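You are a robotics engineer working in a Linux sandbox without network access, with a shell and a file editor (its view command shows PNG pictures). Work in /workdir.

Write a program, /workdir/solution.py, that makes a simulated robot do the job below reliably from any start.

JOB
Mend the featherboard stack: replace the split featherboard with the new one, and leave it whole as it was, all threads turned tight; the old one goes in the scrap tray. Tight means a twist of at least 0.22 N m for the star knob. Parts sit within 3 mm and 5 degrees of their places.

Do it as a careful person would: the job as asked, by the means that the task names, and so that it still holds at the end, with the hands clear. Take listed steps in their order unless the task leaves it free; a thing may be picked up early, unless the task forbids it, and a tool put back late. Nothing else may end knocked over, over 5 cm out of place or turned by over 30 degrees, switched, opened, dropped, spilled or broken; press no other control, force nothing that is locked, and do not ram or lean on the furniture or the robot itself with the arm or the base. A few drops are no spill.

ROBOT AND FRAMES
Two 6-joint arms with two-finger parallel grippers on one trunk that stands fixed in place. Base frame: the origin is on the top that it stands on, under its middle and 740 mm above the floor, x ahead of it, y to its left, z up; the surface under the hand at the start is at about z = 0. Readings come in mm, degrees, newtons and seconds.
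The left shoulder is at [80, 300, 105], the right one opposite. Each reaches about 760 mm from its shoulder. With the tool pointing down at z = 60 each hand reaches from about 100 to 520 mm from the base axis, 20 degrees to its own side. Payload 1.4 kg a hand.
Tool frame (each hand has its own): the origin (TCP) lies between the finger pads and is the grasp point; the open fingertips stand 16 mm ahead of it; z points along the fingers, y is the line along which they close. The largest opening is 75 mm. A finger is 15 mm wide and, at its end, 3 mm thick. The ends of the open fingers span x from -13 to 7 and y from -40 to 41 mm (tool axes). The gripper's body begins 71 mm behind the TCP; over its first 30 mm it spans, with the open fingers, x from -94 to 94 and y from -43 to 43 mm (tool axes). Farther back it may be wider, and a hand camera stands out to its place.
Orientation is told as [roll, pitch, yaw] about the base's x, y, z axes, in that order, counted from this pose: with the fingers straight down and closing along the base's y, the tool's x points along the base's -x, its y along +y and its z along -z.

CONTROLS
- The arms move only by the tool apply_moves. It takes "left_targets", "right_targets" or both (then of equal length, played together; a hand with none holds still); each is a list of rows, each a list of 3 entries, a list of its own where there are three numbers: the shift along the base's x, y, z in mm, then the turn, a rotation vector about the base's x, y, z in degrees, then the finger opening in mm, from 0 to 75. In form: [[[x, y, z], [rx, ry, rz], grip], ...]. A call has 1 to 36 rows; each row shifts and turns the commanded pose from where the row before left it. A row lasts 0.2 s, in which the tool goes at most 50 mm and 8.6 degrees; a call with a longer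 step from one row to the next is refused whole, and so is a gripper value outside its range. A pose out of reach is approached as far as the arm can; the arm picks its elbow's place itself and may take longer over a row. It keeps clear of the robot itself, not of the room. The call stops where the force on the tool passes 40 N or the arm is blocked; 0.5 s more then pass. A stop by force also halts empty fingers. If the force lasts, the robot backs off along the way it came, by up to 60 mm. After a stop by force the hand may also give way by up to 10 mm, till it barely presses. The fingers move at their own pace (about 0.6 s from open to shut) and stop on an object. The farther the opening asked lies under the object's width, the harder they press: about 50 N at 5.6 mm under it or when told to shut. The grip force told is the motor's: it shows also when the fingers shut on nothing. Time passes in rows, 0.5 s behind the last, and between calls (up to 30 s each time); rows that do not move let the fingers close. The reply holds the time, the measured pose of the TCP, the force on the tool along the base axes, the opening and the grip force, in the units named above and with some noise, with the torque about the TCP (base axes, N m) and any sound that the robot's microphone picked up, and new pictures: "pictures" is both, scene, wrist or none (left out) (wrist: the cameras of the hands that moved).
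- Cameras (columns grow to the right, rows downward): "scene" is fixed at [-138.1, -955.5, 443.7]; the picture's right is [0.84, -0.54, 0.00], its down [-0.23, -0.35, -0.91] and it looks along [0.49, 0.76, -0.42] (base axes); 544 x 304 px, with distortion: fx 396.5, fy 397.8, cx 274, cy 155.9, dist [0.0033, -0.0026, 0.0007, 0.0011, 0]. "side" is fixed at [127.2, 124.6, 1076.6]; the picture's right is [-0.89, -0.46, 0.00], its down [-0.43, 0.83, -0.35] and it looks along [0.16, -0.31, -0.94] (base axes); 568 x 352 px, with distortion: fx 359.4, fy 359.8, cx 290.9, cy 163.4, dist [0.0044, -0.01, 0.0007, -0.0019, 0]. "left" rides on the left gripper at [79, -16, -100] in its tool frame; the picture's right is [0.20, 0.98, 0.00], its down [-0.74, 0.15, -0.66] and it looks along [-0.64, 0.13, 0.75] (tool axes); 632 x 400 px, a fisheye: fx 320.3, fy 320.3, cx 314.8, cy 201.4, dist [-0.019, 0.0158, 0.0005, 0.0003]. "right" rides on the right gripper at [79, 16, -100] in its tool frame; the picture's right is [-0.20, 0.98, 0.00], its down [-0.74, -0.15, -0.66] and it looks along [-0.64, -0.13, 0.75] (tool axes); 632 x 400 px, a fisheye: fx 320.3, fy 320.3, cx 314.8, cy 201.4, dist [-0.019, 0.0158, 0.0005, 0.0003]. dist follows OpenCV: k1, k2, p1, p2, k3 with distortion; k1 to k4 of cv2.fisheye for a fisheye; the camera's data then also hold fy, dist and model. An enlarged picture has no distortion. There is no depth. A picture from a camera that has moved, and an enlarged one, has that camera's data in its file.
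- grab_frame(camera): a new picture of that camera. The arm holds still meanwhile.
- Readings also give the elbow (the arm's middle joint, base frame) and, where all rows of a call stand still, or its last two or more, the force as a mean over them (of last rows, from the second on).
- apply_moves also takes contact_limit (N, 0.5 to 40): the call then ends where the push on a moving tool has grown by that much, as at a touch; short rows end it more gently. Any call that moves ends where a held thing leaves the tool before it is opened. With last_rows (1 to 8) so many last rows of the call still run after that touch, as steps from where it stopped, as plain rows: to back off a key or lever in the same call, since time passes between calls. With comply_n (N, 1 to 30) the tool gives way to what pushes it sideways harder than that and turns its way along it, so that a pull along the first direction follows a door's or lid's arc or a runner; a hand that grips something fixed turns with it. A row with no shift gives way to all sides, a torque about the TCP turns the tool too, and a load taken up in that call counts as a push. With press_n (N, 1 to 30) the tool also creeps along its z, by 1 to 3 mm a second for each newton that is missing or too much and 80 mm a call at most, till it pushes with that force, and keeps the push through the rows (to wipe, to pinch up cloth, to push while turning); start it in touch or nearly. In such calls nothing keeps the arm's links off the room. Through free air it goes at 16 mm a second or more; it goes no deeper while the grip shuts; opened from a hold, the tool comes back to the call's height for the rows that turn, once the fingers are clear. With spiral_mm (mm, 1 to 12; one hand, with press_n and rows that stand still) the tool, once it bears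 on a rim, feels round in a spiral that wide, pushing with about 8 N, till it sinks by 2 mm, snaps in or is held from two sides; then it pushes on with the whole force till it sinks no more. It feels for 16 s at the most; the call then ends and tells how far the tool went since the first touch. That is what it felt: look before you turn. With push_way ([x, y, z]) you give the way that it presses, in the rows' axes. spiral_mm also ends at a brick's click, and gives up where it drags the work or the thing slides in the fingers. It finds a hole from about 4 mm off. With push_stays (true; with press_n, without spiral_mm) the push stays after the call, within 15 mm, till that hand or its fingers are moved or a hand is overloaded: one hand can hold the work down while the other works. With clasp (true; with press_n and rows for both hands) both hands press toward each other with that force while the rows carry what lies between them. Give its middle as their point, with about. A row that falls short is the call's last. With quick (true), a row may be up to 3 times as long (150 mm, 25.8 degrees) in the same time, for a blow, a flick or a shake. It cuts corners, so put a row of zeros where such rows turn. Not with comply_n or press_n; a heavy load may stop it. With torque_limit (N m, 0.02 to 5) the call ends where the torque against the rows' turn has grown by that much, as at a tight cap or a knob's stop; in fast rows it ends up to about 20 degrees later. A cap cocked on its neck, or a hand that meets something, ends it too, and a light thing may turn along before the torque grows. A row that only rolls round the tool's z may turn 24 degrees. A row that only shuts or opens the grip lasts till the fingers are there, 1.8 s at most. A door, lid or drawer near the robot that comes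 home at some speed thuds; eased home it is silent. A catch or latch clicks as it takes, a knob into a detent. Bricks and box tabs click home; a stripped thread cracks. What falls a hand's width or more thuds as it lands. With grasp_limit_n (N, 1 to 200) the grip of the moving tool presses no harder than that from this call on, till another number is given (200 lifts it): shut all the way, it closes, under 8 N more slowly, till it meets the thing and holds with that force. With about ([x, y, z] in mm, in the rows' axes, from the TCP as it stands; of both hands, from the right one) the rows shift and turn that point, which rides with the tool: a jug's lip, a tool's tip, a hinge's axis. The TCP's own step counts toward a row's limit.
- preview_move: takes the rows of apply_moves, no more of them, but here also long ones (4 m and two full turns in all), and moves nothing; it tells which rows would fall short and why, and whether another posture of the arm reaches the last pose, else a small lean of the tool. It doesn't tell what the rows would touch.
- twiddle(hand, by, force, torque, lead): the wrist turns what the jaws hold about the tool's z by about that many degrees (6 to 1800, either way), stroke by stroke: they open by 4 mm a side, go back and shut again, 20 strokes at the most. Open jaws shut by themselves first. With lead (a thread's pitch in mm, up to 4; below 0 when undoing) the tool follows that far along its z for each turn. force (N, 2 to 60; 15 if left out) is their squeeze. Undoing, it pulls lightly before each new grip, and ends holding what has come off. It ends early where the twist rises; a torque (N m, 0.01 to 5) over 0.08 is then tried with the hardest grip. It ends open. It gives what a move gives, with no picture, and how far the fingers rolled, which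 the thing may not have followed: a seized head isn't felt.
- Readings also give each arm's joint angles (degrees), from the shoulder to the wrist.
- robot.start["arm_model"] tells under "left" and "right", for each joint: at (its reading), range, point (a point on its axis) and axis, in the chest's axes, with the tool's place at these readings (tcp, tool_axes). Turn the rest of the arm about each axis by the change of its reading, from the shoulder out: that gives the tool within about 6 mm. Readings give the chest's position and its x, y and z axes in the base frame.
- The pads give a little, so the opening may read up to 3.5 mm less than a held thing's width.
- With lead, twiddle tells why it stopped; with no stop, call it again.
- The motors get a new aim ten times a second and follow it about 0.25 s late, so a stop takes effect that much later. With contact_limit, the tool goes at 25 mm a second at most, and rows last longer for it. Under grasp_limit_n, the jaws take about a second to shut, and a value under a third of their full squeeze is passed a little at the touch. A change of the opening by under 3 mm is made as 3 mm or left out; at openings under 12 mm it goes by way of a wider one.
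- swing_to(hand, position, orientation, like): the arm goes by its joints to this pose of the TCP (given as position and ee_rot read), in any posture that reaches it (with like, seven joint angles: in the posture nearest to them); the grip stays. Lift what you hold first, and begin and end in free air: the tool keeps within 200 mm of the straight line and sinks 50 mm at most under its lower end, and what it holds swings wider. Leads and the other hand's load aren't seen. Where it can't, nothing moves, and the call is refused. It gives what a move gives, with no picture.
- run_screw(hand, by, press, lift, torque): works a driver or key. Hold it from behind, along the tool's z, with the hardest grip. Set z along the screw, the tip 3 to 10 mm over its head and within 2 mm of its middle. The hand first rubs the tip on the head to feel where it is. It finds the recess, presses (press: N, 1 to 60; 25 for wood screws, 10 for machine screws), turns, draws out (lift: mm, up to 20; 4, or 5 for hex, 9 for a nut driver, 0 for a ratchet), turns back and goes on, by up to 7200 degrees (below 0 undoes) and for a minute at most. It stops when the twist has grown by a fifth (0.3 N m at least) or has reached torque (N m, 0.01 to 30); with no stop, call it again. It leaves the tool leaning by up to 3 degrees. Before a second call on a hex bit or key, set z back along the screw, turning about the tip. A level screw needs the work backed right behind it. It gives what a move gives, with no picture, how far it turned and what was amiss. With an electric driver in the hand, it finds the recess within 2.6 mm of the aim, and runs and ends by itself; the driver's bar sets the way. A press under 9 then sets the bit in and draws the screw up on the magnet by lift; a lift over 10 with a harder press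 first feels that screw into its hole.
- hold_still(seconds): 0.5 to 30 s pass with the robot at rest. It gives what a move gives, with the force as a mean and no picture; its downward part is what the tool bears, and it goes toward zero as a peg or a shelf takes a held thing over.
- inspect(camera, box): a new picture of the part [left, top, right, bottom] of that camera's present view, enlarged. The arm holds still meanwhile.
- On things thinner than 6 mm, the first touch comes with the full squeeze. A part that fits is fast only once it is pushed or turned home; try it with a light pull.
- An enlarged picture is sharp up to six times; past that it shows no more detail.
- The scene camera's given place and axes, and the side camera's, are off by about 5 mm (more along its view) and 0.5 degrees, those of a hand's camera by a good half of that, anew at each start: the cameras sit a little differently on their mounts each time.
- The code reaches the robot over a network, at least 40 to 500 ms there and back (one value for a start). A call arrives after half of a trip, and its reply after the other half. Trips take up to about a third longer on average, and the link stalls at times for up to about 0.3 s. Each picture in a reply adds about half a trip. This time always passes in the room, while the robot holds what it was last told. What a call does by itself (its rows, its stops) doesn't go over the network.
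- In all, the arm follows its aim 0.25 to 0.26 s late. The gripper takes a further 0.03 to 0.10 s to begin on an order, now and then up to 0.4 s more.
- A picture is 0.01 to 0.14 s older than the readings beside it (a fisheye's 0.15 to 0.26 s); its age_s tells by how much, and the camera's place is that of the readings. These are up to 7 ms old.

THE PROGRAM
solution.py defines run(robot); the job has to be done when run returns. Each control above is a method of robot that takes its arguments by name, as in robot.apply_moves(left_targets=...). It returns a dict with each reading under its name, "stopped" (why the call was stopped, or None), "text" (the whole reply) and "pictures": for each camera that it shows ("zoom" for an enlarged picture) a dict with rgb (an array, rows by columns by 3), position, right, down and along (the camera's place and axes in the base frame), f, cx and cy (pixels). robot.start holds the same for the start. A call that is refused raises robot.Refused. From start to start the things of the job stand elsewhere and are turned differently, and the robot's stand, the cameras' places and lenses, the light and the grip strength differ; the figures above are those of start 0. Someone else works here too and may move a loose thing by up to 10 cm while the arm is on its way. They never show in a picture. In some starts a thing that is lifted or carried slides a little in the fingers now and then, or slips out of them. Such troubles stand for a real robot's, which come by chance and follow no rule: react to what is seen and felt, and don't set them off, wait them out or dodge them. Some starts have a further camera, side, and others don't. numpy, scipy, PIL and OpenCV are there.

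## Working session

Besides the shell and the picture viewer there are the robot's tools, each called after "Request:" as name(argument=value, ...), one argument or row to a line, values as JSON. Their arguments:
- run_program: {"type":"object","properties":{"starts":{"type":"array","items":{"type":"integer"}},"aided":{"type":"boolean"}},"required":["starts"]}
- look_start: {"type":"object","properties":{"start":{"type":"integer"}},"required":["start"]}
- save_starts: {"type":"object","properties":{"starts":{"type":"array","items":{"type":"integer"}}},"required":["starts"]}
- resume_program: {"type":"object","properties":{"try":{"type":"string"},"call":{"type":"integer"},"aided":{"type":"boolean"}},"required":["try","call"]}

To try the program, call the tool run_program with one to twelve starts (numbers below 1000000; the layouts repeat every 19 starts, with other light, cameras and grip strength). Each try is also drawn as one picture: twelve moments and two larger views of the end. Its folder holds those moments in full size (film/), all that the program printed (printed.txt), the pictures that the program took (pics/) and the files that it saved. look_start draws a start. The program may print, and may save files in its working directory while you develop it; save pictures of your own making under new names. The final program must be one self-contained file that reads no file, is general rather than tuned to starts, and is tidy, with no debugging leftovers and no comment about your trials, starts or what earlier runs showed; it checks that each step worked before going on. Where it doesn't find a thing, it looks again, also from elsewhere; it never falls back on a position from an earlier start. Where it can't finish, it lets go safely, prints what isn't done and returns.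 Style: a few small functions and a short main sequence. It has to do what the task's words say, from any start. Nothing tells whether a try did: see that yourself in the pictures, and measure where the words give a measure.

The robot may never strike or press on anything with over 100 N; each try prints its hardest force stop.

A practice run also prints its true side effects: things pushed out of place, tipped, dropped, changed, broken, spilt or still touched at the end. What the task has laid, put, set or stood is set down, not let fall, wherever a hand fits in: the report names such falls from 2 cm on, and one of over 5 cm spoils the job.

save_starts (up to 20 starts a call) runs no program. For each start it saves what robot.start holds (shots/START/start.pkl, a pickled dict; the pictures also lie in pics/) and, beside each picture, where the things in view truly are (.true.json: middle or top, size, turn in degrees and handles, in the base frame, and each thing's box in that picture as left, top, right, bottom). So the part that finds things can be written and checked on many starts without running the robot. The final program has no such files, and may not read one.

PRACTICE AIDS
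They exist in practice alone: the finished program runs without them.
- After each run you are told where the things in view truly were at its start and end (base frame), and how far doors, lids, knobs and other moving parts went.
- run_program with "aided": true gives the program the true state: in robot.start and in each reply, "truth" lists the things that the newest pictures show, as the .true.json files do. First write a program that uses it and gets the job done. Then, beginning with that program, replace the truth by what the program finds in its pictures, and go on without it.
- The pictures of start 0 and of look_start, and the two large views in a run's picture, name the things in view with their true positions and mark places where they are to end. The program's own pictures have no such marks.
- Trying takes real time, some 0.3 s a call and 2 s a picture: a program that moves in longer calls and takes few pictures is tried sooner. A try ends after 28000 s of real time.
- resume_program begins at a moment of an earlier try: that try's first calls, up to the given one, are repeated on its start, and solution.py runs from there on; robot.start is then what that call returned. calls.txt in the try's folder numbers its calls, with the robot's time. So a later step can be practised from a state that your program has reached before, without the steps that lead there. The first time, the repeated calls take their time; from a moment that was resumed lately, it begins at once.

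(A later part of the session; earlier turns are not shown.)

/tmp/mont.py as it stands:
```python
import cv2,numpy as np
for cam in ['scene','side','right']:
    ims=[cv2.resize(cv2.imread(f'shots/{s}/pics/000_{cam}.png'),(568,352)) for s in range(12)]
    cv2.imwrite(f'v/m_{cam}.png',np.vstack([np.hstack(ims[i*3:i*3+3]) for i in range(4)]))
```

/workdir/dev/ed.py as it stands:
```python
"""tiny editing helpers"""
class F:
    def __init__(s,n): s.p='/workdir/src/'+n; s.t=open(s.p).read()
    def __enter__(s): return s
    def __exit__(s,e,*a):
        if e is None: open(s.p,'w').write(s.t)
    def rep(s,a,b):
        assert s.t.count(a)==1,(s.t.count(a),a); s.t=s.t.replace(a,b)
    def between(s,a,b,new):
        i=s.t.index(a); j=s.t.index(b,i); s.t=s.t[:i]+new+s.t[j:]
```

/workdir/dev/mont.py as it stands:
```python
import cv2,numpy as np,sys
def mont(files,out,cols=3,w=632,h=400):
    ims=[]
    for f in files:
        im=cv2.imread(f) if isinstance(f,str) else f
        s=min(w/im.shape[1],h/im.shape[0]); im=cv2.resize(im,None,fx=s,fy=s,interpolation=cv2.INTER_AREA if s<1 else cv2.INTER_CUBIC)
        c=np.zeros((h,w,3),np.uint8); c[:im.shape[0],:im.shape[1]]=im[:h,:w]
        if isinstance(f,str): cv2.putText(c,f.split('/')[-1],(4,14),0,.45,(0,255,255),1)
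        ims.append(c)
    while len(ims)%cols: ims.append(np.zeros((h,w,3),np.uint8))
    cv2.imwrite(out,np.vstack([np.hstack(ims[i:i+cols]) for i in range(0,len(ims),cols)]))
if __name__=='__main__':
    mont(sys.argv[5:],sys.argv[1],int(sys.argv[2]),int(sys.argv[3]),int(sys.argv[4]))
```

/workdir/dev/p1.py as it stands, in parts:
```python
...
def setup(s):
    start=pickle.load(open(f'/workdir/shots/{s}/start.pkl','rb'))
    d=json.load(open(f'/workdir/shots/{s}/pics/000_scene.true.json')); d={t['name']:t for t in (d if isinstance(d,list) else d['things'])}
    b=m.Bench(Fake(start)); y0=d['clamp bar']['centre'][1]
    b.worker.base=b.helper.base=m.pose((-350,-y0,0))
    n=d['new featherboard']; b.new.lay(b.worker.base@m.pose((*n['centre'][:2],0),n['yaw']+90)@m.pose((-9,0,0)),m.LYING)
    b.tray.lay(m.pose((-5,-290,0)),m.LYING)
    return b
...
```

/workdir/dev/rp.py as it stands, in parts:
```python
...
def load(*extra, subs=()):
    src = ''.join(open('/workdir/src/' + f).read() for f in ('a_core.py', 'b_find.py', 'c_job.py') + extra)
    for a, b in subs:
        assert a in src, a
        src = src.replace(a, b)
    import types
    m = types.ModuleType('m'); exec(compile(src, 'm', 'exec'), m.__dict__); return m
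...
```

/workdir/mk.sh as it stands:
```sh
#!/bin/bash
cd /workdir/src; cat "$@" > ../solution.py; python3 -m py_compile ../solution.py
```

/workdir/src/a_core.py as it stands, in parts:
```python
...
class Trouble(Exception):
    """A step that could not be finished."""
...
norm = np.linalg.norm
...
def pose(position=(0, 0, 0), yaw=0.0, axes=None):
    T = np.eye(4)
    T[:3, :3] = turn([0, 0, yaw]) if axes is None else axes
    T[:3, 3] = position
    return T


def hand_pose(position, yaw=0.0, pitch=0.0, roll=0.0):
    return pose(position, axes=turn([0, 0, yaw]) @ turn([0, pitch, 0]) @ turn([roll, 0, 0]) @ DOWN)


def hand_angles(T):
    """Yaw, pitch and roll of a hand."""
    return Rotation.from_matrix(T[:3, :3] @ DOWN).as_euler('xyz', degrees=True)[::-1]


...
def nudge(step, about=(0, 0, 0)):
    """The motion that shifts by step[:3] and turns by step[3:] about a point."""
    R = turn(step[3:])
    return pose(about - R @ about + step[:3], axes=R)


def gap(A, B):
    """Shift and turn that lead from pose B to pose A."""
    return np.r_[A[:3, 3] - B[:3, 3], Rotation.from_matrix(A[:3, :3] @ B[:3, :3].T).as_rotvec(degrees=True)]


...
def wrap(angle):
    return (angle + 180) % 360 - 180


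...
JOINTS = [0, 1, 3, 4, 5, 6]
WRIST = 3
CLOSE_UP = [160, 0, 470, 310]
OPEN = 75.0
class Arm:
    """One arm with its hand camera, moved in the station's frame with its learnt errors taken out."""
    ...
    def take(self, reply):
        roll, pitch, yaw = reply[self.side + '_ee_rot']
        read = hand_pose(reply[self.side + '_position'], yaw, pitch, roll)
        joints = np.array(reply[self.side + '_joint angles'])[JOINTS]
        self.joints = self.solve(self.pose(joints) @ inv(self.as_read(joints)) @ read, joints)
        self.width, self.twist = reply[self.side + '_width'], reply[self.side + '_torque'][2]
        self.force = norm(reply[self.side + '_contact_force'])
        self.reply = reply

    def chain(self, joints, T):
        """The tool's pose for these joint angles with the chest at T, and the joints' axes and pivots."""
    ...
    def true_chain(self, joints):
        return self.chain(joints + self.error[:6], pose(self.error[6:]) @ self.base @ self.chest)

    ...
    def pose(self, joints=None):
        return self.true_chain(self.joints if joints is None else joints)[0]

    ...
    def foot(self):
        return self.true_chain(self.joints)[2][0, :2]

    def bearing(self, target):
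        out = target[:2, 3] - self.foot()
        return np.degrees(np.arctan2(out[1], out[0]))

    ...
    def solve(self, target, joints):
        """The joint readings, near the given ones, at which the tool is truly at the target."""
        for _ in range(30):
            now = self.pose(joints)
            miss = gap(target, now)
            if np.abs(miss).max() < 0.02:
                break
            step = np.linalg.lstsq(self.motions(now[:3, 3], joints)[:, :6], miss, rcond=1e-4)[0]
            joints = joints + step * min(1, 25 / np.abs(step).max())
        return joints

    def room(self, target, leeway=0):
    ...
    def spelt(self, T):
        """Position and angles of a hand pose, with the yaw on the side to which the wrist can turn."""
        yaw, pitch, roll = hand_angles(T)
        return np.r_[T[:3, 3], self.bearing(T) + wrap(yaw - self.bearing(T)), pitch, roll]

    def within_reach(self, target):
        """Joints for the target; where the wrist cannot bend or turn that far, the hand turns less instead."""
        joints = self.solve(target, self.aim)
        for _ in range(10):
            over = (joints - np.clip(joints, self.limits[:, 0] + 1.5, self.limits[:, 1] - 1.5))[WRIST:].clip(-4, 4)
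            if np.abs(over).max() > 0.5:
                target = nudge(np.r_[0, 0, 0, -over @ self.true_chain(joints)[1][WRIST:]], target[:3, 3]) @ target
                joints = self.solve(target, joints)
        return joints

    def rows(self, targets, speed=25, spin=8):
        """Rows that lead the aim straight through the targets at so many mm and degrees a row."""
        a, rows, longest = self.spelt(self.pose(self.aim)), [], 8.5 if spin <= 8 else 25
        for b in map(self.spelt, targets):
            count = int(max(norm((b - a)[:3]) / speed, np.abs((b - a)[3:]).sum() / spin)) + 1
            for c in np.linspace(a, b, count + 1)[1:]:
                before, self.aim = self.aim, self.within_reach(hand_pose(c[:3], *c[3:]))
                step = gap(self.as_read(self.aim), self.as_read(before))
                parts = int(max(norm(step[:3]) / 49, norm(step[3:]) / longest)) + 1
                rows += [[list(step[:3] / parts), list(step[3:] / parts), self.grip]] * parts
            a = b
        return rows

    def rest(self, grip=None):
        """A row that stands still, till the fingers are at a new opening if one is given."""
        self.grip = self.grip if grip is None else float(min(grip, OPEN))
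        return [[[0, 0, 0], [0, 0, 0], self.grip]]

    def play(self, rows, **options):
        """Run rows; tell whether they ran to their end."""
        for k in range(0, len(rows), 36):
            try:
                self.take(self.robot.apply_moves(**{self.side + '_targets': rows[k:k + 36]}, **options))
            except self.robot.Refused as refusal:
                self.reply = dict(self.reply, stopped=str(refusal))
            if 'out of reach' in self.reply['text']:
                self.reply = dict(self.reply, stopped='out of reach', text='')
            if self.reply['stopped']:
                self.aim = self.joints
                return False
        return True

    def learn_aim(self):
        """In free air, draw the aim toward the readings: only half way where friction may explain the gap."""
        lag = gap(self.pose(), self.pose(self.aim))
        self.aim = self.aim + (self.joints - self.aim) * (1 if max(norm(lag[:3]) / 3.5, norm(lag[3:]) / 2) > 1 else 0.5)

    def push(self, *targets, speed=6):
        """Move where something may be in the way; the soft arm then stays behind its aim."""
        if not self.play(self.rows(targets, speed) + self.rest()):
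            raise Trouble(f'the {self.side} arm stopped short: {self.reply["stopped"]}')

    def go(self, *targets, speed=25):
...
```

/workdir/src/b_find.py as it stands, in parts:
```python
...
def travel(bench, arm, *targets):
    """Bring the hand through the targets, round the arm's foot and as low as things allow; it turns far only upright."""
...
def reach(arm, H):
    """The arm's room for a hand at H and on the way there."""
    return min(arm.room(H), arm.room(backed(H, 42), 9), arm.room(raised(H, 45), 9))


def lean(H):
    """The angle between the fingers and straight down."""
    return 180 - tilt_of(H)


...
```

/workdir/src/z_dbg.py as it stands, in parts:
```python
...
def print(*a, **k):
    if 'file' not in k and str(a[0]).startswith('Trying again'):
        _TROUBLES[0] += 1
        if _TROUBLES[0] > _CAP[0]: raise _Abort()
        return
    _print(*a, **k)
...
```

```bash
cd /workdir; python3 dev/ep.py 046_start1 046_start7 046_start13 046_start2 046_start9 046_start17 | grep "==\|DRAG\|!\|HAND" | cut -c1-420
```

```text
== 046_start1
TOSSED red  (-71 -41 103 -2 -24 107) c289 | (-189 -53 7) t0/0 e1 REGR DRAG ! the right arm stopped short:  (-190 -53 7) t0/0 e1 REGR DRAG (-247 120 7) t0/0 e2 PICK TAKEN c332
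== 046_start7
TOSSED clamp bar (42 104 113 -51 27 139) c190 | (68 98 24) t30/150 e1 REGR DRAG (-91 237 12) t90/150 e211 REGR DRAG (66 98 4) t0/150 e20 REGR DRAG (10 212 4) t0/180 e1 PICK TAKEN c380
TOSSED red  (-25 41 93 45 35 -140) c443 | (-52 21 7) t0/0 e1 REGR DRAG (-76 47 7) t0/0 e1 PICK TAKEN c472
TOSSED split  (29 8 114 -3 30 175) c677 | (58 -2 7) t180/180 e0 REGR DRAG (62 179 7) t180/180 e2 REGR DRAG ! the split featherboard is not (42 202 7) t180/180 e1 HAND REGR PICK
call 736 apply_moves STOPPED: stopped in row 18 (left hand): | ! the left arm stopped short: o ! the split featherboard is cau (-108 318 7) t180/180 e0 PICK TAKEN c763
== 046_start13
== 046_start2
TOSSED clamp bar (-48 -110 97 -54 24 38) c186 | (-19 -164 12) t90/90 e1 REGR DRAG (-20 -157 4) t0/0 e1 PICK TAKEN c217
call 238 apply_moves STOPPED: stopped in row 9 (right hand): | ! the clamp bar slipped out (13 -152 4) t0/0 e1 REGR PICK
call 263 apply_moves STOPPED: stopped in row 4 (right hand): | ! the clamp bar slipped out (11 -148 12) t11/0 e9 REGR PICK
call 282 apply_moves STOPPED: stopped in row 3 (right hand): | ! the clamp bar slipped out (9 -141 4) t1/0 e0 REGR PICK (-110 -148 4) t0/0 e1 PICK TAKEN c331 PICK TAKEN c350
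TOSSED red  (3 -19 123 34 -41 7) c352 | (64 28 17) t22/21 e0 REGR DRAG (43 86 19) t27/27 e0 REGR DRAG (-45 176 7) t1/0 e1 REGR PICK (-153 278 7) t0/0 e1 PICK TAKEN c426
TOSSED spacer (-72 -79 98 10 39 135) c576 | (-68 -100 32) t91/90 e1 REGR DRAG (-92 -76 32) t89/90 e1 REGR DRAG (-103 -54 31) t90/90 e1 REGR DRAG (-131 -2 18) t31/29 e1 REGR PICK (-20 180 9) t0/0 e0 PICK TAKEN c649
TOSSED spacer (39 -31 113 -18 42 141) c651 | (66 -73 18) t90/90 e0 REGR DRAG (58 -94 18) t90/90 e0 REGR DRAG (55 -98 18) t90/90 e0 REGR DRAG (51 -103 17) t90/90 e1 REGR DRAG (59 -105 9) t0/180 e0 REGR PICK (-149 -231 9) t0/180 e1 (-150 -230 9) t0/180 e1 PICK TAKEN c744
== 046_start9
TOSSED clamp bar (-68 -48 66 -3 32 141) c237 | (-57 -49 12) t90/90 e1 REGR DRAG (-66 -44 4) t0/0 e1 PICK TAKEN c267 PICK TAKEN c284
TOSSED spacer (-85 -3 76 -23 -20 64) c433 | (-91 -10 18) t90/90 e1 REGR DRAG (-88 5 9) t0/0 e1 REGR PICK (-120 -82 9) t0/0 e1 PICK TAKEN c490
== 046_start17
TOSSED spacer (-19 12 95 -36 38 83) c493 | (-7 6 38) t89/0 e13 REGR DRAG (-12 -49 39) t90/0 e51 REGR DRAG (-17 -85 15) t0/0 e87 REGR PICK (-99 9 9) t0/0 e101 PICK TAKEN c557 PICK TAKEN c575
```

```bash
cd /workdir && python3 dev/lg.py 046_start17 493 557 | cut -c1-150; python3 dev/lg.py 046_start7 715 750 | cut -c1-220;  python3 dev/lg.py 046_start7 190 380 i | cut -c1-170 | head -80;  python3 dev/lg.py 046_start1 289 332 | cut -c1-220
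```

```text
TOSSED spacer (-19 13 96 -36 38 83) c493 L130
< find mid (-7 6 38) tilt 89 TRUE (0 0 29 yaw 0 tilt 0) c504 L134 (1 fails)
> regrasp spacer (-7 16 38 5 -89 88) c504 L134
> drag spacer (-7 16 38 5 -89 88) c504 L134
< find mid (-12 -49 39) tilt 90 TRUE (0 0 29 yaw 0 tilt 0) c514 L138
> regrasp spacer (-8 -41 39 -56 -90 121) c514 L138
> drag spacer (-8 -41 39 -56 -90 121) c514 L138
< find mid (-17 -85 15) tilt 0 TRUE (0 0 29 yaw 0 tilt 0) c524 L142
> regrasp spacer (-17 -85 6 0 0 85) c524 L142
> pick spacer (-17 -85 6 0 0 85) c524 L142
> park spacer (-18 -84 39 0 0 86) c533 L146
< set_down mid (-99 10 9) tilt 0 TRUE (0 0 29 yaw 0 tilt 0) c540 L148
< find mid (-99 9 9) tilt 0 TRUE (0 0 29 yaw 0 tilt 0) c546 L151
> pick spacer (-99 9 0 0 0 150) c546 L151
TAKEN spacer c557 TRUE (0 0 29 yaw 0 tilt 0) L155
> park spacer (-101 8 40 0 0 150) c557 L155
> regrasp split (32 203 14 180 0 0) c718 L224
> pick split (32 203 14 180 0 0) c718 L224
> park split (31 205 59 -180 0 0) c733 L228
  call 736 apply_moves STOPPED: stopped in row 18 (left hand): the arm was blocked; the commanded pose is now the measured one L229
  call 736 left hand out of reach, approached as far as the arm can: row 17 (row 17: joint 3 at its end (1 is at the shoulder); short by 8 mm and 0 degrees) L229
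! set_down: the left arm stopped short: out of reach L229
! hand_over: the left arm stopped short: out of reach L229
< find mid (-108 318 7) tilt 180 TRUE (-108 318 7 yaw -93 tilt 180) c750 L232
> pick split (-108 309 14 180 0 87) c750 L232
TOSSED bar (42 104 113 -51 27 140) c190 L22
  identify bar 1x9 False 0.00/0 None   TRUE (67 98 24 yaw 163 tilt 150) L23
  identify bar 2x8 False 0.00/0 None   TRUE (67 98 24 yaw 163 tilt 150) L25
  identify bar 1x7 False 0.00/0 None   TRUE (67 98 24 yaw 163 tilt 150) L26
  identify bar 2x6 False 0.00/0 None   TRUE (67 98 24 yaw 163 tilt 150) L28
  identify bar 1x8 False 0.00/0 None   TRUE (67 98 24 yaw 163 tilt 150) L29
  identify bar 2x8 False 0.00/0 None   TRUE (67 98 24 yaw 163 tilt 150) L31
  identify bar 1x8 False 0.00/0 None   TRUE (67 98 24 yaw 163 tilt 150) L32
  identify bar 2x7 False 0.00/0 None   TRUE (67 98 24 yaw 163 tilt 150) L34
  identify bar 1x9 False 0.00/0 None   TRUE (67 98 24 yaw 163 tilt 150) L35
  identify bar 2x6 False 0.00/0 None   TRUE (67 98 24 yaw 163 tilt 150) L37
  identify bar 1x7 False 0.00/0 None   TRUE (67 98 24 yaw 163 tilt 150) L38
  identify bar 2x8 False 0.00/0 None   TRUE (67 98 24 yaw 163 tilt 150) L40
  identify bar 1x8 False 0.00/0 None   TRUE (67 98 24 yaw 163 tilt 150) L41
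  identify bar 2x6 False 0.00/0 None   TRUE (67 98 24 yaw 163 tilt 150) L43
  identify bar 1x7 False 0.00/0 None   TRUE (67 98 24 yaw 163 tilt 150) L44
  identify bar 2x8 False 0.00/0 None   TRUE (67 98 24 yaw 163 tilt 150) L46
  identify bar 1x5 False 0.00/0 None   TRUE (67 98 24 yaw 163 tilt 150) L47
  identify bar 2x8 False 0.00/0 None   TRUE (67 98 24 yaw 163 tilt 150) L49
  identify bar 1x6 False 0.00/0 None   TRUE (67 98 24 yaw 163 tilt 150) L50
  identify bar 2x7 False 0.00/0 None   TRUE (67 98 24 yaw 163 tilt 150) L52
  identify bar 1x8 False 0.00/0 None   TRUE (67 98 24 yaw 163 tilt 150) L53
  identify bar 2x6 False 0.00/0 None   TRUE (67 98 24 yaw 163 tilt 150) L55
  identify bar 1x11 True 0.96/143 (66 100 20 18 27 -8) tilt 32 PROPPED L56
  identify bar 1x4 True 0.98/58 (69 96 27 -162 26 -9) tilt 149 PROPPED L56
  identify bar 2x7 True 0.97/184 (69 97 28 -162 24 -10) tilt 150 PROPPED L58
  identify bar 2x4 True 0.97/345 (66 100 21 18 24 -9) tilt 30 PROPPED L58
< find mid (68 98 24) tilt 30 TRUE (67 98 24 yaw 163 tilt 150) c263 L58
  identify new 1x13 True 1.03/181 (-65 207 0 0 0 -99) tilt 0 L59
  identify new 1x4 True 1.06/181 (-65 207 0 0 0 -99) tilt 0 L59
  identify new 2x11 True 1.08/411 (-65 207 0 0 0 -99) tilt 0 L61
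  identify new 2x4 True 1.07/412 (-65 207 0 0 0 -99) tilt 0 L61
< find mid (-66 198 7) tilt 0 TRUE (-66 198 7 yaw -99 tilt 0) c269 L61
  identify knob 1x15 True 0.69/55 (88 152 8 0 -57 11) tilt 57 PROPPED L62
  identify knob 1x4 True 0.75/56 (88 152 9 9 57 -160) tilt 58 PROPPED L62
  identify knob 2x16 True 0.64/114 (86 152 8 9 51 -155) tilt 52 PROPPED L64
  identify knob 2x4 True 0.85/126 (60 141 31 -176 -45 24) tilt 135 PROPPED L64
< find mid (68 146 22) tilt 135 TRUE (68 146 23 yaw -150 tilt 133) (40 -141 13 yaw -180 tilt 0) c275 L64
> regrasp bar (66 100 21 -18 -25 171) c275 L64
> drag bar (66 100 21 -18 -25 171) c275 L64
  identify bar 1x10 False 0.00/0 None   TRUE (67 98 24 yaw 163 tilt 150) L66
  identify bar 2x6 False 0.00/0 None   TRUE (67 98 24 yaw 163 tilt 150) L68
  identify bar 1x8 True 0.85/87 (-86 240 41 -87 -52 -10) tilt 88 PROPPED L69
  identify bar 1x4 True 0.87/86 (-86 240 41 -87 -52 -10) tilt 88 PROPPED L69
  identify bar 2x9 True 0.68/142 (-92 249 12 83 -90 0) tilt 90 L71
  identify bar 2x4 True 0.65/141 (-94 248 12 84 -90 0) tilt 90 L71
< find mid (-94 244 12) tilt 90 TRUE (67 98 24 yaw 163 tilt 150) c292 L71
  identify knob 1x15 True 0.96/54 (54 167 27 180 0 164) tilt 180 L72
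  identify knob 1x4 True 1.00/48 (54 167 27 180 0 162) tilt 180 L72
  identify knob 2x16 True 0.88/130 (53 167 27 180 0 163) tilt 180 L74
  identify knob 2x4 True 0.90/129 (53 167 27 180 0 163) tilt 180 L74
< find mid (53 167 14) tilt 180 TRUE (68 146 23 yaw -150 tilt 133) (40 -141 13 yaw -180 tilt 0) c298 L74
> regrasp bar (-90 241 12 82 -90 0) c298 L74
> drag bar (-90 241 12 82 -90 0) c298 L74
  identify bar 1x9 True 0.72/60 (-93 259 12 83 -90 0) tilt 90 L76
  identify bar 1x4 False 0.00/0 (-93 259 12 83 -90 0)   TRUE (67 98 24 yaw 163 tilt 150) L76
  identify bar 2x9 False 0.00/0 None   TRUE (67 98 24 yaw 163 tilt 150) L78
  identify bar 1x6 False 0.00/0 None   TRUE (67 98 24 yaw 163 tilt 150) L79
  identify bar 2x7 False 0.00/0 None   TRUE (67 98 24 yaw 163 tilt 150) L81
  identify bar 1x6 True 0.79/100 (-86 241 44 116 -47 -27) tilt 107 PROPPED L82
  identify bar 1x4 True 0.80/100 (-86 234 41 -64 -47 -27) tilt 73 PROPPED L82
  identify bar 2x8 False 0.00/0 None  PROPPED TRUE (67 98 24 yaw 163 tilt 150) L84
  identify bar 1x5 False 0.00/0 None  PROPPED TRUE (67 98 24 yaw 163 tilt 150) L85
  identify bar 2x6 False 0.00/0 None  PROPPED TRUE (67 98 24 yaw 163 tilt 150) L87
  identify bar 1x5 True 0.79/72 (-86 228 40 53 43 146) tilt 64 PROPPED L88
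  identify bar 1x4 True 0.79/72 (-86 228 40 53 43 146) tilt 64 PROPPED L88
  identify bar 2x10 False 0.00/0 None  PROPPED TRUE (67 98 24 yaw 163 tilt 150) L90
  identify bar 1x5 False 0.00/0 None  PROPPED TRUE (67 98 24 yaw 163 tilt 150) L91
  identify bar 2x6 False 0.00/0 None  PROPPED TRUE (67 98 24 yaw 163 tilt 150) L93
  identify bar 1x6 False 0.00/0 None  PROPPED TRUE (67 98 24 yaw 163 tilt 150) L94
  identify bar 2x10 True 0.90/276 (67 98 -1 0 6 165) tilt 6 PROPPED L96
  identify bar 2x4 True 0.96/255 (67 98 0 0 0 165) tilt 0 L96
< find mid (67 98 4) tilt 0 TRUE (67 98 24 yaw 163 tilt 150) c344 L96
  identify new 1x9 False 0.00/0 None   TRUE (-66 198 7 yaw -99 tilt 0) L97
  identify new 2x10 True 0.98/351 (-99 231 0 0 0 -97) tilt 0 L99
  identify new 2x4 True 0.95/358 (-99 231 0 0 0 -97) tilt 0 L99
< find mid (-100 222 7) tilt 0 TRUE (-66 198 7 yaw -99 tilt 0) c350 L99
> regrasp bar (66 98 0 0 0 165) c350 L99
> drag bar (66 98 0 0 0 165) c350 L99
  identify bar 1x10 True 0.98/168 (12 212 0 0 0 167) tilt 0 L101
TOSSED red (-72 -41 103 -2 -24 108) c289 L56
< find mid (-189 -53 7) tilt 0 TRUE (-189 -52 7 yaw 138 tilt 0) c298 L60 (2 fails)
> regrasp red (-182 -59 0 0 0 138) c298 L60
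> drag red (-182 -59 0 0 0 138) c298 L60
  call 299 right hand out of reach, approached as far as the arm can: row 8 (row 8: the arm would meet the robot's body; short by 3 mm and 5 degrees) L60
! drag: out of reach L60
< find mid (-190 -53 7) tilt 0 TRUE (-189 -52 7 yaw 138 tilt 0) c308 L63
> regrasp red (-183 -59 0 0 0 138) c308 L63
> drag red (-183 -59 0 0 0 138) c308 L63
< find mid (-247 120 7) tilt 0 TRUE (-246 121 7 yaw -160 tilt 0) c319 L67
> pick red (-239 123 0 0 0 -160) c319 L67
TAKEN red c332 TRUE (-246 121 46 yaw -160 tilt 0) L71
```

```bash
cd /workdir && python3 - <<'E'
import pickle,numpy as np
np.set_printoptions(suppress=True,linewidth=220,precision=1)
L=pickle.load(open('runs/046_start7/log.pkl','rb'))
n=0
for e in L:
    if e[0] in('fit','start'): continue
    n+=1
    if 730<=n<=742 and e[0]=='apply_moves':
        s='left' if 'left_targets' in e[1] else 'right'
        r=e[2]; print(n,s,len(e[1][s+'_targets']),r[s+'_position'],r[s+'_ee_rot'],np.array(r[s+'_joint angles'])[[0,1,3,4,5,6]], np.sum([x[0] for x in e[1][s+'_targets']],0),np.sum([x[1] for x in e[1][s+'_targets']],0), r['stopped'], r[s+'_contact_force'])
E
grep -n -A14 "> park split featherboard (3" runs/046_start7/dbg.txt | cut -c1-250
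```

```text
731 left 5 [393.0, -36.7, 28.0] [-2.0, -12.9, -87.9] [ 45.2  48.9  56.1  66.8  79.8 -42.1] [-1.3 -3.3 -7.8] [ 0.1  0.  -0.1] None [0.4, 0.0, 0.4]
732 left 8 [392.3, -35.8, 72.5] [-2.4, -12.6, -87.9] [ 45.2  50.6  43.   78.7  79.7 -42.2] [-0.2 -0.3 47.5] [0.1 0.  0.1] None [-1.8, 1.2, -0.5]
734 left 29 [243.4, 74.0, 45.5] [-36.1, -34.5, 16.8] [ 50.8 -26.  155.8   2.9 101.5  51. ] [-147.4  110.4  -26.8] [-53.3  -2.2  80.6] None [0.3, -1.0, -0.1]
736 left 36 [256.4, 66.1, 26.2] [-54.3, -33.3, 32.6] [ 49.7 -18.6 170.2 -31.6 102.1  57.9] [-143.6  179.8 -267.3] [30.6 24.8  0.4] stopped in row 18 (left hand): the arm was blocked; the commanded pose is now the measured one [0.6, -1.3, 1.1]
737 left 10 [248.7, 77.1, 71.5] [-48.9, -34.1, 28.7] [ 49.4 -35.  160.5  -1.7 101.8  55.9] [ 0.1 -0.1 62.2] [-0.  0.  0.] None [0.3, -1.3, -1.0]
738 left 6 [243.2, 86.3, 59.7] [-44.4, -34.9, 25.5] [ 49.5 -35.3 160.9   1.3 102.3  54.2] [ -7.7  11.1 -16.9] [ 4.3  1.6 -0.9] None [-0.5, -0.9, -0.6]
739 left 4 [219.6, 104.4, 77.6] [-44.7, -35.0, 25.4] [ 52.  -48.4 160.4  14.9 104.2  55.5] [-23.5  18.1  18. ] [ 0.  -0.1 -0. ] None [0.6, -0.2, -0.6]
740 left 2 [219.6, 104.4, 77.6] [-44.7, -35.0, 25.4] [ 52.  -48.4 160.4  14.8 104.2  55.5] [0. 0. 0.] [0. 0. 0.] None [0.0, 0.0, -0.7]
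741 left 5 [204.0, 115.3, 91.3] [-44.8, -35.0, 25.4] [ 54.9 -55.6 158.4  24.5 106.5  57.3] [-16.3  12.4  13.9] [ 0.  -0.1 -0. ] None [0.4, 0.7, -0.6]
742 left 2 [204.9, 114.3, 103.4] [-45.2, -35.1, 25.9] [ 55.  -55.3 155.9  26.5 106.7  57.6] [ 0.7 -1.5 10.7] [-0.1  0.1 -0. ] None [0.3, 0.0, -0.8]
570:> park split featherboard (31.2 204.8 59.1 -179.7 0.5 0.3) c733 t1642.0
571-> set_down split featherboard (-107.3 304.4 47.9 151.8 29.0 82.4) c734 t1649.6
572-  look 229 c735 l (-117.9 318.5 52.5 15.6 -36.2 -37.3) moved (-2.5 0.8 1.2) [st 0.85/96] [new 0.83/63 (-1.0 -2.1 0.0 0.2)] [*old 0.64/87]
573-  call 736 apply_moves STOPPED: stopped in row 18 (left hand): the arm was blocked; the commanded pose is now the measured one
574-  call 736 left hand out of reach, approached as far as the arm can: row 17 (row 17: joint 3 at its end (1 is at the shoulder); short by 8.0 mm and 0.0 degrees)
575-! set_down: the left arm stopped short: out of reach
576-! park: the left arm stopped short: out of reach
577-! regrasp: the left arm stopped short: out of reach
578-! hand_over: the left arm stopped short: out of reach
579-> recover split featherboard (-96.4 298.5 34.6 143.6 42.4 81.5) c736 t1655.2
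580-! recover: the split featherboard is caught on something
581-> recover split featherboard (-104.2 309.1 78.6 146.5 38.4 82.5) c739 t1662.0
582-> locate split featherboard  c743 t1667.9
583-> find split featherboard  c744 t1672.3
584-  look 230 c746 r (-152.3 210.7 140.1 -6.8 -0.2 0.1) moved (1.1 -0.0 1.2) [st 0.89/247] [tray 0.81/83 (0.4 1.8 0.0 1.4)] [new 0.94/140 (1.7 0.6 0.0 -0.7)] [sp 0.97/175 (2.2 -1.1 0.0 0.3)] [red 0.96/123 (1.7 -0.6 0.0 0.7)] [bar 0.90/189 (1.5 -1.8 
```

```bash
cd /workdir && python3 - <<'E'
import sys,time; sys.path.insert(0,'/workdir/dev')
from rp import *
import p1
m=p1.m
b=p1.setup(0); a=b.worker
for e in list(range(150,176,2))+[2,5,10,15,20]:
    j=np.array([0,-20,e,20,90,0.]); T,ax,pv=a.chain(j,a.chest)
    print(e, round(m.norm(pv[3]-pv[1]),1), end='; ')
import glob
mx=[]
for r in glob.glob('runs/03[37]_*/log.pkl'):
    L=pickle.load(open(r,'rb'))
    mx.append(max(e[2]['right_joint angles'][3] for e in L if e[0]=='apply_moves'))
print(sorted(mx))
E
```

```text
150 192.7; 152 184.3; 154 175.9; 156 167.4; 158 158.9; 160 150.3; 162 141.7; 164 133.0; 166 124.4; 168 115.6; 170 106.9; 172 98.1; 174 89.3; 2 513.6; 5 514.8; 10 516.1; 15 516.3; 20 515.6; [139.7, 141.3, 142.8, 143.0, 143.6, 143.7, 143.7, 143.8, 144.7, 148.2, 148.6, 149.7, 150.1, 150.5, 152.5, 153.6]
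```

```bash
cd /workdir && python3 - <<'E'
import pickle,numpy as np
np.set_printoptions(suppress=True,linewidth=220,precision=1)
L=pickle.load(open('runs/046_start7/log.pkl','rb'))
n=0
for e in L:
    if e[0] in('fit','start'): continue
    n+=1
    if n in(734,736):
        for r in e[1]['left_targets'][:30]: print(np.array(r[0]),np.array(r[1]),end=' | ')
        print(); print(e[2]['text'][:600])
f=[e[1] for e in L if e[0]=='fit' and e[1]['n'] in (228,229)]
for x in f: print(x['post']['error'], x['post']['joints'])
E
grep -n -B8 "> park split featherboard (3" runs/046_start7/dbg.txt | cut -c1-250
```

```text
[ 0.  -0.   4.6] [ 0. -0.  0.] | [-11.5  12.9   0.9] [ 7.5 -0.2 -0.2] | [ 3.4 -3.6  0.7] [-5.1 -6.1  0.4] | [ 3.4 -3.6  0.7] [-5.1 -6.1  0.4] | [ 3.4 -3.6  0.7] [-5.1 -6.1  0.4] | [ 3.4 -3.6  0.7] [-5.1 -6.1  0.4] | [-3.6  2.8  1.3] [5.  5.3 1.8] | [-3.6  2.8  1.3] [5.  5.3 1.8] | [-3.6  2.8  1.3] [5.  5.3 1.8] | [-3.6  2.8  1.3] [5.  5.3 1.8] | [-2.7  1.8 -1.3] [-6.5 -4.8  1.8] | [-2.7  1.8 -1.3] [-6.5 -4.8  1.8] | [-2.7  1.8 -1.3] [-6.5 -4.8  1.8] | [-2.7  1.8 -1.3] [-6.5 -4.8  1.8] | [-12.7   9.3   0.2] [-3.   3.3  6. ] | [-12.7   9.3   0.2] [-3.   3.2  6. ] | [-12.6   9.3   0.2] [-3.   3.2  6. ] | [-12.6   9.3   0.1] [-3.   3.2  6. ] | [-12.6   9.4   0.1] [-3.   3.1  6. ] | [-12.5   9.4   0.1] [-3.   3.1  6. ] | [-12.5   9.4   0.1] [-3.   3.1  6. ] | [-12.5   9.4   0. ] [-3.1  3.1  6. ] | [-12.5   9.4   0. ] [-3.1  3.   6. ] | [-12.5   9.5   0. ] [-3.1  3.   6. ] | [ 0.6 -0.  -0.6] [-2.1 -5.5  2.6] | [ 0.7 -0.1 -8.7] [-2.2 -5.2  2.7] | [  0.1  -0.1 -13.4] [-0.  0. -0.] | [  0.1  -0.1 -13.4] [ 0. -0.  0.] | [0 0 0] [0 0 0] | 
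time: 1649.6
left_position: [243.4, 74.0, 45.5]
left_ee_rot: [-36.1, -34.5, 16.8]
left_contact_force: [0.3, -1.0, -0.1]
left_torque: [0.05, 0.01, 0.0]
left_width: 56.8
left_finger_force: 59.4
left_joint angles: [50.8, -26.0, 0.0, 155.8, 2.9, 101.5, 51.0]
left_elbow: [-0.1, 374.2, 341.9]
right_position: [266.4, -306.1, 131.7]
right_ee_rot: [0.1, -1.1, -5.2]
right_contact_force: [1.2, 0.2, 0.7]
right_torque: [-0.01, -0.01, -0.01]
right_width: 30.0
right_finger_force: 0.1
right_joint angles: [-2.4, -5.7, 0.0, 108.4, 76.3, 89.9, 2.8]
right_elbow: [54.0, -300.0, 367.8]
left joints allow a turn abou
[-4.1  5.1 -7.6] [0.7 0.8 0.2] | [-4.   5.  -7.5] [0.7 0.8 0.2] | [-4.   5.  -7.5] [0.7 0.8 0.2] | [-4.   5.  -7.5] [0.7 0.8 0.2] | [-4.   5.  -7.5] [0.7 0.8 0.1] | [-4.   5.  -7.5] [0.7 0.8 0.1] | [-4.   5.  -7.5] [0.7 0.8 0.1] | [-4.   5.  -7.4] [0.7 0.7 0.1] | [-4.   5.  -7.4] [0.8 0.7 0.1] | [-4.   5.  -7.4] [0.8 0.7 0.1] | [-4.   5.  -7.4] [0.8 0.7 0.1] | [-4.   5.  -7.4] [0.8 0.7 0.1] | [-4.   5.  -7.4] [0.8 0.7 0.1] | [-4.   5.  -7.4] [0.8 0.7 0.1] | [-4.   5.  -7.4] [0.8 0.7 0. ] | [-4.   5.  -7.4] [0.8 0.7 0. ] | [-4.   5.  -7.4] [0.8 0.7 0. ] | [-4.   5.  -7.4] [0.9 0.7 0. ] | [-4.   5.  -7.4] [0.9 0.7 0. ] | [-4.   5.  -7.4] [ 0.9  0.7 -0. ] | [-4.   5.  -7.4] [ 0.9  0.7 -0. ] | [-4.   5.  -7.4] [ 0.9  0.7 -0. ] | [-4.   5.  -7.4] [ 0.9  0.7 -0. ] | [-4.   5.  -7.4] [ 0.9  0.7 -0. ] | [-4.   5.  -7.4] [ 0.9  0.7 -0.1] | [-4.   5.  -7.4] [ 0.9  0.7 -0.1] | [-4.   5.  -7.4] [ 0.9  0.6 -0.1] | [-4.   5.  -7.4] [ 0.9  0.6 -0.1] | [-4.   5.  -7.4] [ 1.   0.6 -0.1] | [-4.   5.  -7.4] [ 1.   0.6 -0.1] | 
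time: 1655.2
left_position: [256.4, 66.1, 26.2]
left_ee_rot: [-54.3, -33.3, 32.6]
left_contact_force: [0.6, -1.3, 1.1]
left_torque: [-0.04, 0.1, 0.09]
left_width: 57.0
left_finger_force: 59.1
left_joint angles: [49.7, -18.6, 0.0, 170.2, -31.6, 102.1, 57.9]
left_elbow: [17.9, 349.1, 355.1]
left hand out of reach, approached as far as the arm can: row 17 (row 17: joint 3 at its end (1 is at the shoulder); short by 8.0 mm and 0.0 degrees)
right_position: [266.6, -306.1, 131.7]
right_ee_rot: [0.1, -1.1, -5.2]
right_contact_force: [0.2, -0.9, -0.6]
right_torque: [0.01, -0.03, 0.02]
right_width: 30.
[ 1.3  0.3 -0.3 -2.2 -0.5 -2.6  9.   9.5 -0.4] [ 45.2  50.5  43.1  78.7  79.7 -42.2]
[ 1.8  0.2 -0.2 -2.1 -1.4 -2.8 10.9 12.6  1.7] [ 50.9 -25.9 155.8   2.9 101.5  51.1]
562-  identify split featherboard 2x16 True 1.04/243 (31.6 203.6 14.0 180.0 0.0 0.4) tilt 180  
563-  identify split featherboard 2x4 True 1.03/244 (31.8 203.4 14.0 180.0 0.0 0.5) tilt 180  
564-> regrasp split featherboard (31.8 203.4 14.0 180.0 0.0 0.5) c718 t1615.7
565-> pick split featherboard (31.8 203.4 14.0 180.0 0.0 0.5) c718 t1615.7
566-  look 225 c720 l (40.6 219.0 64.5 -90.2 -14.7 0.3) moved (0.1 0.4 -1.4) [st 0.88/424] [old 0.92/144] [new 0.86/21 (1.4 0.8 0.0 0.3)] [knob 0.53/45]
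567-  look 226 c725 l (41.3 216.9 46.8 -89.6 -14.7 -0.2) moved (0.3 0.5 -0.2) [st 0.90/331] [old 0.91/144] [knob 0.53/40]
568-  look 227 c730 l (42.8 211.8 34.1 -89.5 -15.2 0.1) moved (1.2 1.0 -0.2) [st 0.93/269] [old 0.91/142] [knob 0.55/38]
569-  look 228 c733 l (40.2 209.2 71.5 -89.5 -14.6 -0.5) moved (-0.4 -0.0 0.4) [st 0.87/307] [new 0.96/23] [knob 0.83/18 (-0.4 -1.1 0.0 0.1)] [knob 0.50/36] [*old 0.92/88]
570:> park split featherboard (31.2 204.8 59.1 -179.7 0.5 0.3) c733 t1642.0
```

```bash
cd /workdir && python3 - <<'E'
import sys; sys.path.insert(0,'dev')
from ed import F
with F('a_core.py') as f:
    f.rep("WRIST = 3\n","ELBOW, WRIST = 2, 3\nSTRAIGHTEST = 22  # the elbow's least bend; not far below it the arm would turn inside out\n")
    f.rep("""            joints = joints + step * min(1, 25 / np.abs(step).max())
""","""            joints = joints + step * min(1, 25 / np.abs(step).max())
            joints[ELBOW] = max(joints[ELBOW], STRAIGHTEST)
""")
    f.between('    def within_reach(self, target):','    def rows(self','''    def within_reach(self, target):
        """Joints for the target, with the hand turned only as far as the wrist allows; the old aim if there are none."""
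        for _ in range(12):
            joints = self.solve(target, self.aim)
            reached = np.abs(gap(target, self.pose(joints))).max() < 0.1
            over = (joints - np.clip(joints, self.limits[:, 0] + 1.5, self.limits[:, 1] - 1.5))[WRIST:] if reached else (4, 0, 0)
            if np.abs(over).max() < 0.5:
                return joints
            axes = self.true_chain(joints if reached else self.aim)[1][WRIST:]
            target = nudge(np.r_[0, 0, 0, -np.clip(over, -4, 4) @ axes], target[:3, 3]) @ target
        return self.aim

''')
    f.rep("""        if not self.play(self.rows(targets, speed) + self.rest()):
            raise Trouble(f'the {self.side} arm stopped short: {self.reply["stopped"]}')
""","""        if not self.play(self.rows(targets, speed) + self.rest()) or norm(gap(self.pose(self.aim), targets[-1])[:3]) > 1:
            raise Trouble(f'the {self.side} arm stopped short')
""")
    f.between('    def play(self','    def learn_aim','''    def play(self, rows, **options):
        """Run rows; tell whether they ran to their end."""
        for k in range(0, len(rows), 36):
            try:
                reply = self.robot.apply_moves(**{self.side + '_targets': rows[k:k + 36]}, **options)
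                self.take(reply)
            except self.robot.Refused:
                reply = None
            if reply is None or reply['stopped'] or 'out of reach' in reply['text']:
                self.aim = self.joints
                return False
        return True

''')
    f.rep("        self.reply = reply\n","")
E
grep -n "\.reply" src/[abcz]*.py src/y_drop.py src/x16.py; cat > dev/ik1.py <<'E'
import sys,time; sys.path.insert(0,'/workdir/dev')
from rp import *
import p1
m=p1.m
np.set_printoptions(suppress=True,precision=0,linewidth=200)
b=p1.setup(0); a=b.worker; rng=np.random.default_rng(0)
def rnd():
    while True:
        r=rng.uniform(120,560); br=rng.uniform(-60,80)
        H=m.hand_pose((*(a.foot()+r*np.array([np.cos(np.radians(br)),np.sin(np.radians(br))])),rng.uniform(20,120)),br+rng.uniform(-130,130),*rng.uniform(-50,50,2)*(rng.random()<.7))
        if m.lean(H)<57 and m.reach(a,H)>2: return H
bad=0; t=time.time(); leans=[]
for k in range(150):
    A,B=rnd(),rnd()
    br=a.bearing(A); a.joints=a.aim=a.solve(A,np.array([br,15,95,70,90,m.wrap(br-m.hand_angles(A)[0])]))
    log=[]
    def play(rows,**o):
        log.extend(rows); a.joints=a.aim; return True
    a.play=play; a.force=0
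    aims=[]; wr=m.Arm.within_reach
    def w(T):
        j=wr(a,T); aims.append((j,T,j is a.aim)); return j
    a.within_reach=w
    try: m.travel(b,a,B); err=''
    except m.Trouble as e: err=str(e)
    J=np.array([x[0] for x in aims]); over=np.maximum(a.limits[:,0]-J,J-a.limits[:,1]).max()
    dev=max(m.norm(m.gap(a.pose(j),T)[3:]) for j,T,_ in aims); skip=sum(x[2] for x in aims); jump=np.abs(np.diff(J,axis=0)).max()
    leans.append(dev)
    if err or over>0 or skip or jump>30 or dev>25: bad+=1; print(k,err,'over %.0f dev %.0f skip %d jump %.0f'%(over,dev,skip,jump),a.spelt(A),a.spelt(B),round(m.norm(A[:2,3]-a.foot())),round(m.norm(B[:2,3]-a.foot())))
print(bad,time.time()-t,np.percentile(leans,[50,75,90,99]))
E
python3 dev/ik1.py | tail -25
```

```text
0  over -1 dev 4 skip 1 jump 14 [  69. -306.  106.  -25.  -20.   -8.] [-145.   47.   85.   64.    0.    0.] 441 175
5  over -9 dev 0 skip 1 jump 6 [ 16.  -5. 118.  80.   0.   0.] [-98.  23.  80. 141.   0.   0.] 309 206
28  over -18 dev 0 skip 1 jump 5 [ -79. -150.   97.   42.    0.    0.] [  26. -131.   93.   75.    0.    0.] 234 327
30  over -15 dev 0 skip 1 jump 11 [-53. -81. 114. -46.   0.   0.] [-103. -260.   86.    8.  -13.  -29.] 239 281
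33  over -15 dev 0 skip 1 jump 9 [-95. 202. 103. 121. -26. -48.] [-164.  223.  106.   74.    0.    0.] 319 301
34  over -22 dev 0 skip 1 jump 7 [-92. -27.  78.  77.   0.   0.] [-107.  146.   96.   60.  -33.  -11.] 199 268
54  over -4 dev 0 skip 1 jump 7 [ -45. -144.   69.  -45.    0.    0.] [-180.  144.   96.   16.   43.   36.] 263 224
55  over -19 dev 0 skip 1 jump 9 [-209.  325.   91.   -1.   10.   39.] [-57. 178.  65.  79.   0.   0.] 384 326
74  over -3 dev 0 skip 1 jump 10 [ -9. 178.  84. -82.   0.   0.] [  16. -281.  119.   38.   17.  -23.] 362 383
80  over -14 dev 0 skip 1 jump 7 [ -94. -291.  117. -141.   38.    3.] [-238.  182.   91.  135.    0.    0.] 311 238
105  over -19 dev 0 skip 1 jump 8 [ -50. -266.   98.    3.  -45.  -32.] [   1. -143.   83.   82.   -3.  -28.] 323 306
107  over -1 dev 36 skip 0 jump 9 [-143.   48.   43.  -54.   37.  -32.] [-55. -18. 112.  79.  27. -41.] 177 237
110  over -2 dev 16 skip 1 jump 21 [ 88. 291. 102.   5. -21.   9.] [ -45. -243.   72.   83.    0.    0.] 510 312
112  over -13 dev 0 skip 1 jump 8 [  -9. -183.   98.   -9.  -37.  -17.] [ -12. -276.   92.  -25.    0.    0.] 311 358
127  over -10 dev 0 skip 1 jump 3 [-78.  26. 112. -97.  21.  18.] [ -74.    1.  101. -106.    0.    0.] 225 222
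138  over -14 dev 0 skip 1 jump 5 [ -16.  -65.  112. -105.   -5.   14.] [-168.  121.   98.   26.    0.    0.] 275 210
16 17.22523260116577 [ 0.  0.  8. 22.]
```

```bash
cd /workdir && ./mk.sh a_core.py b_find.py c_job.py z_dbg.py y_drop.py && echo "_DROP.update(P=0.7, MAX=2, SEED=5); _CAP[0]=11" >> solution.py
```

```text
(no output)
```

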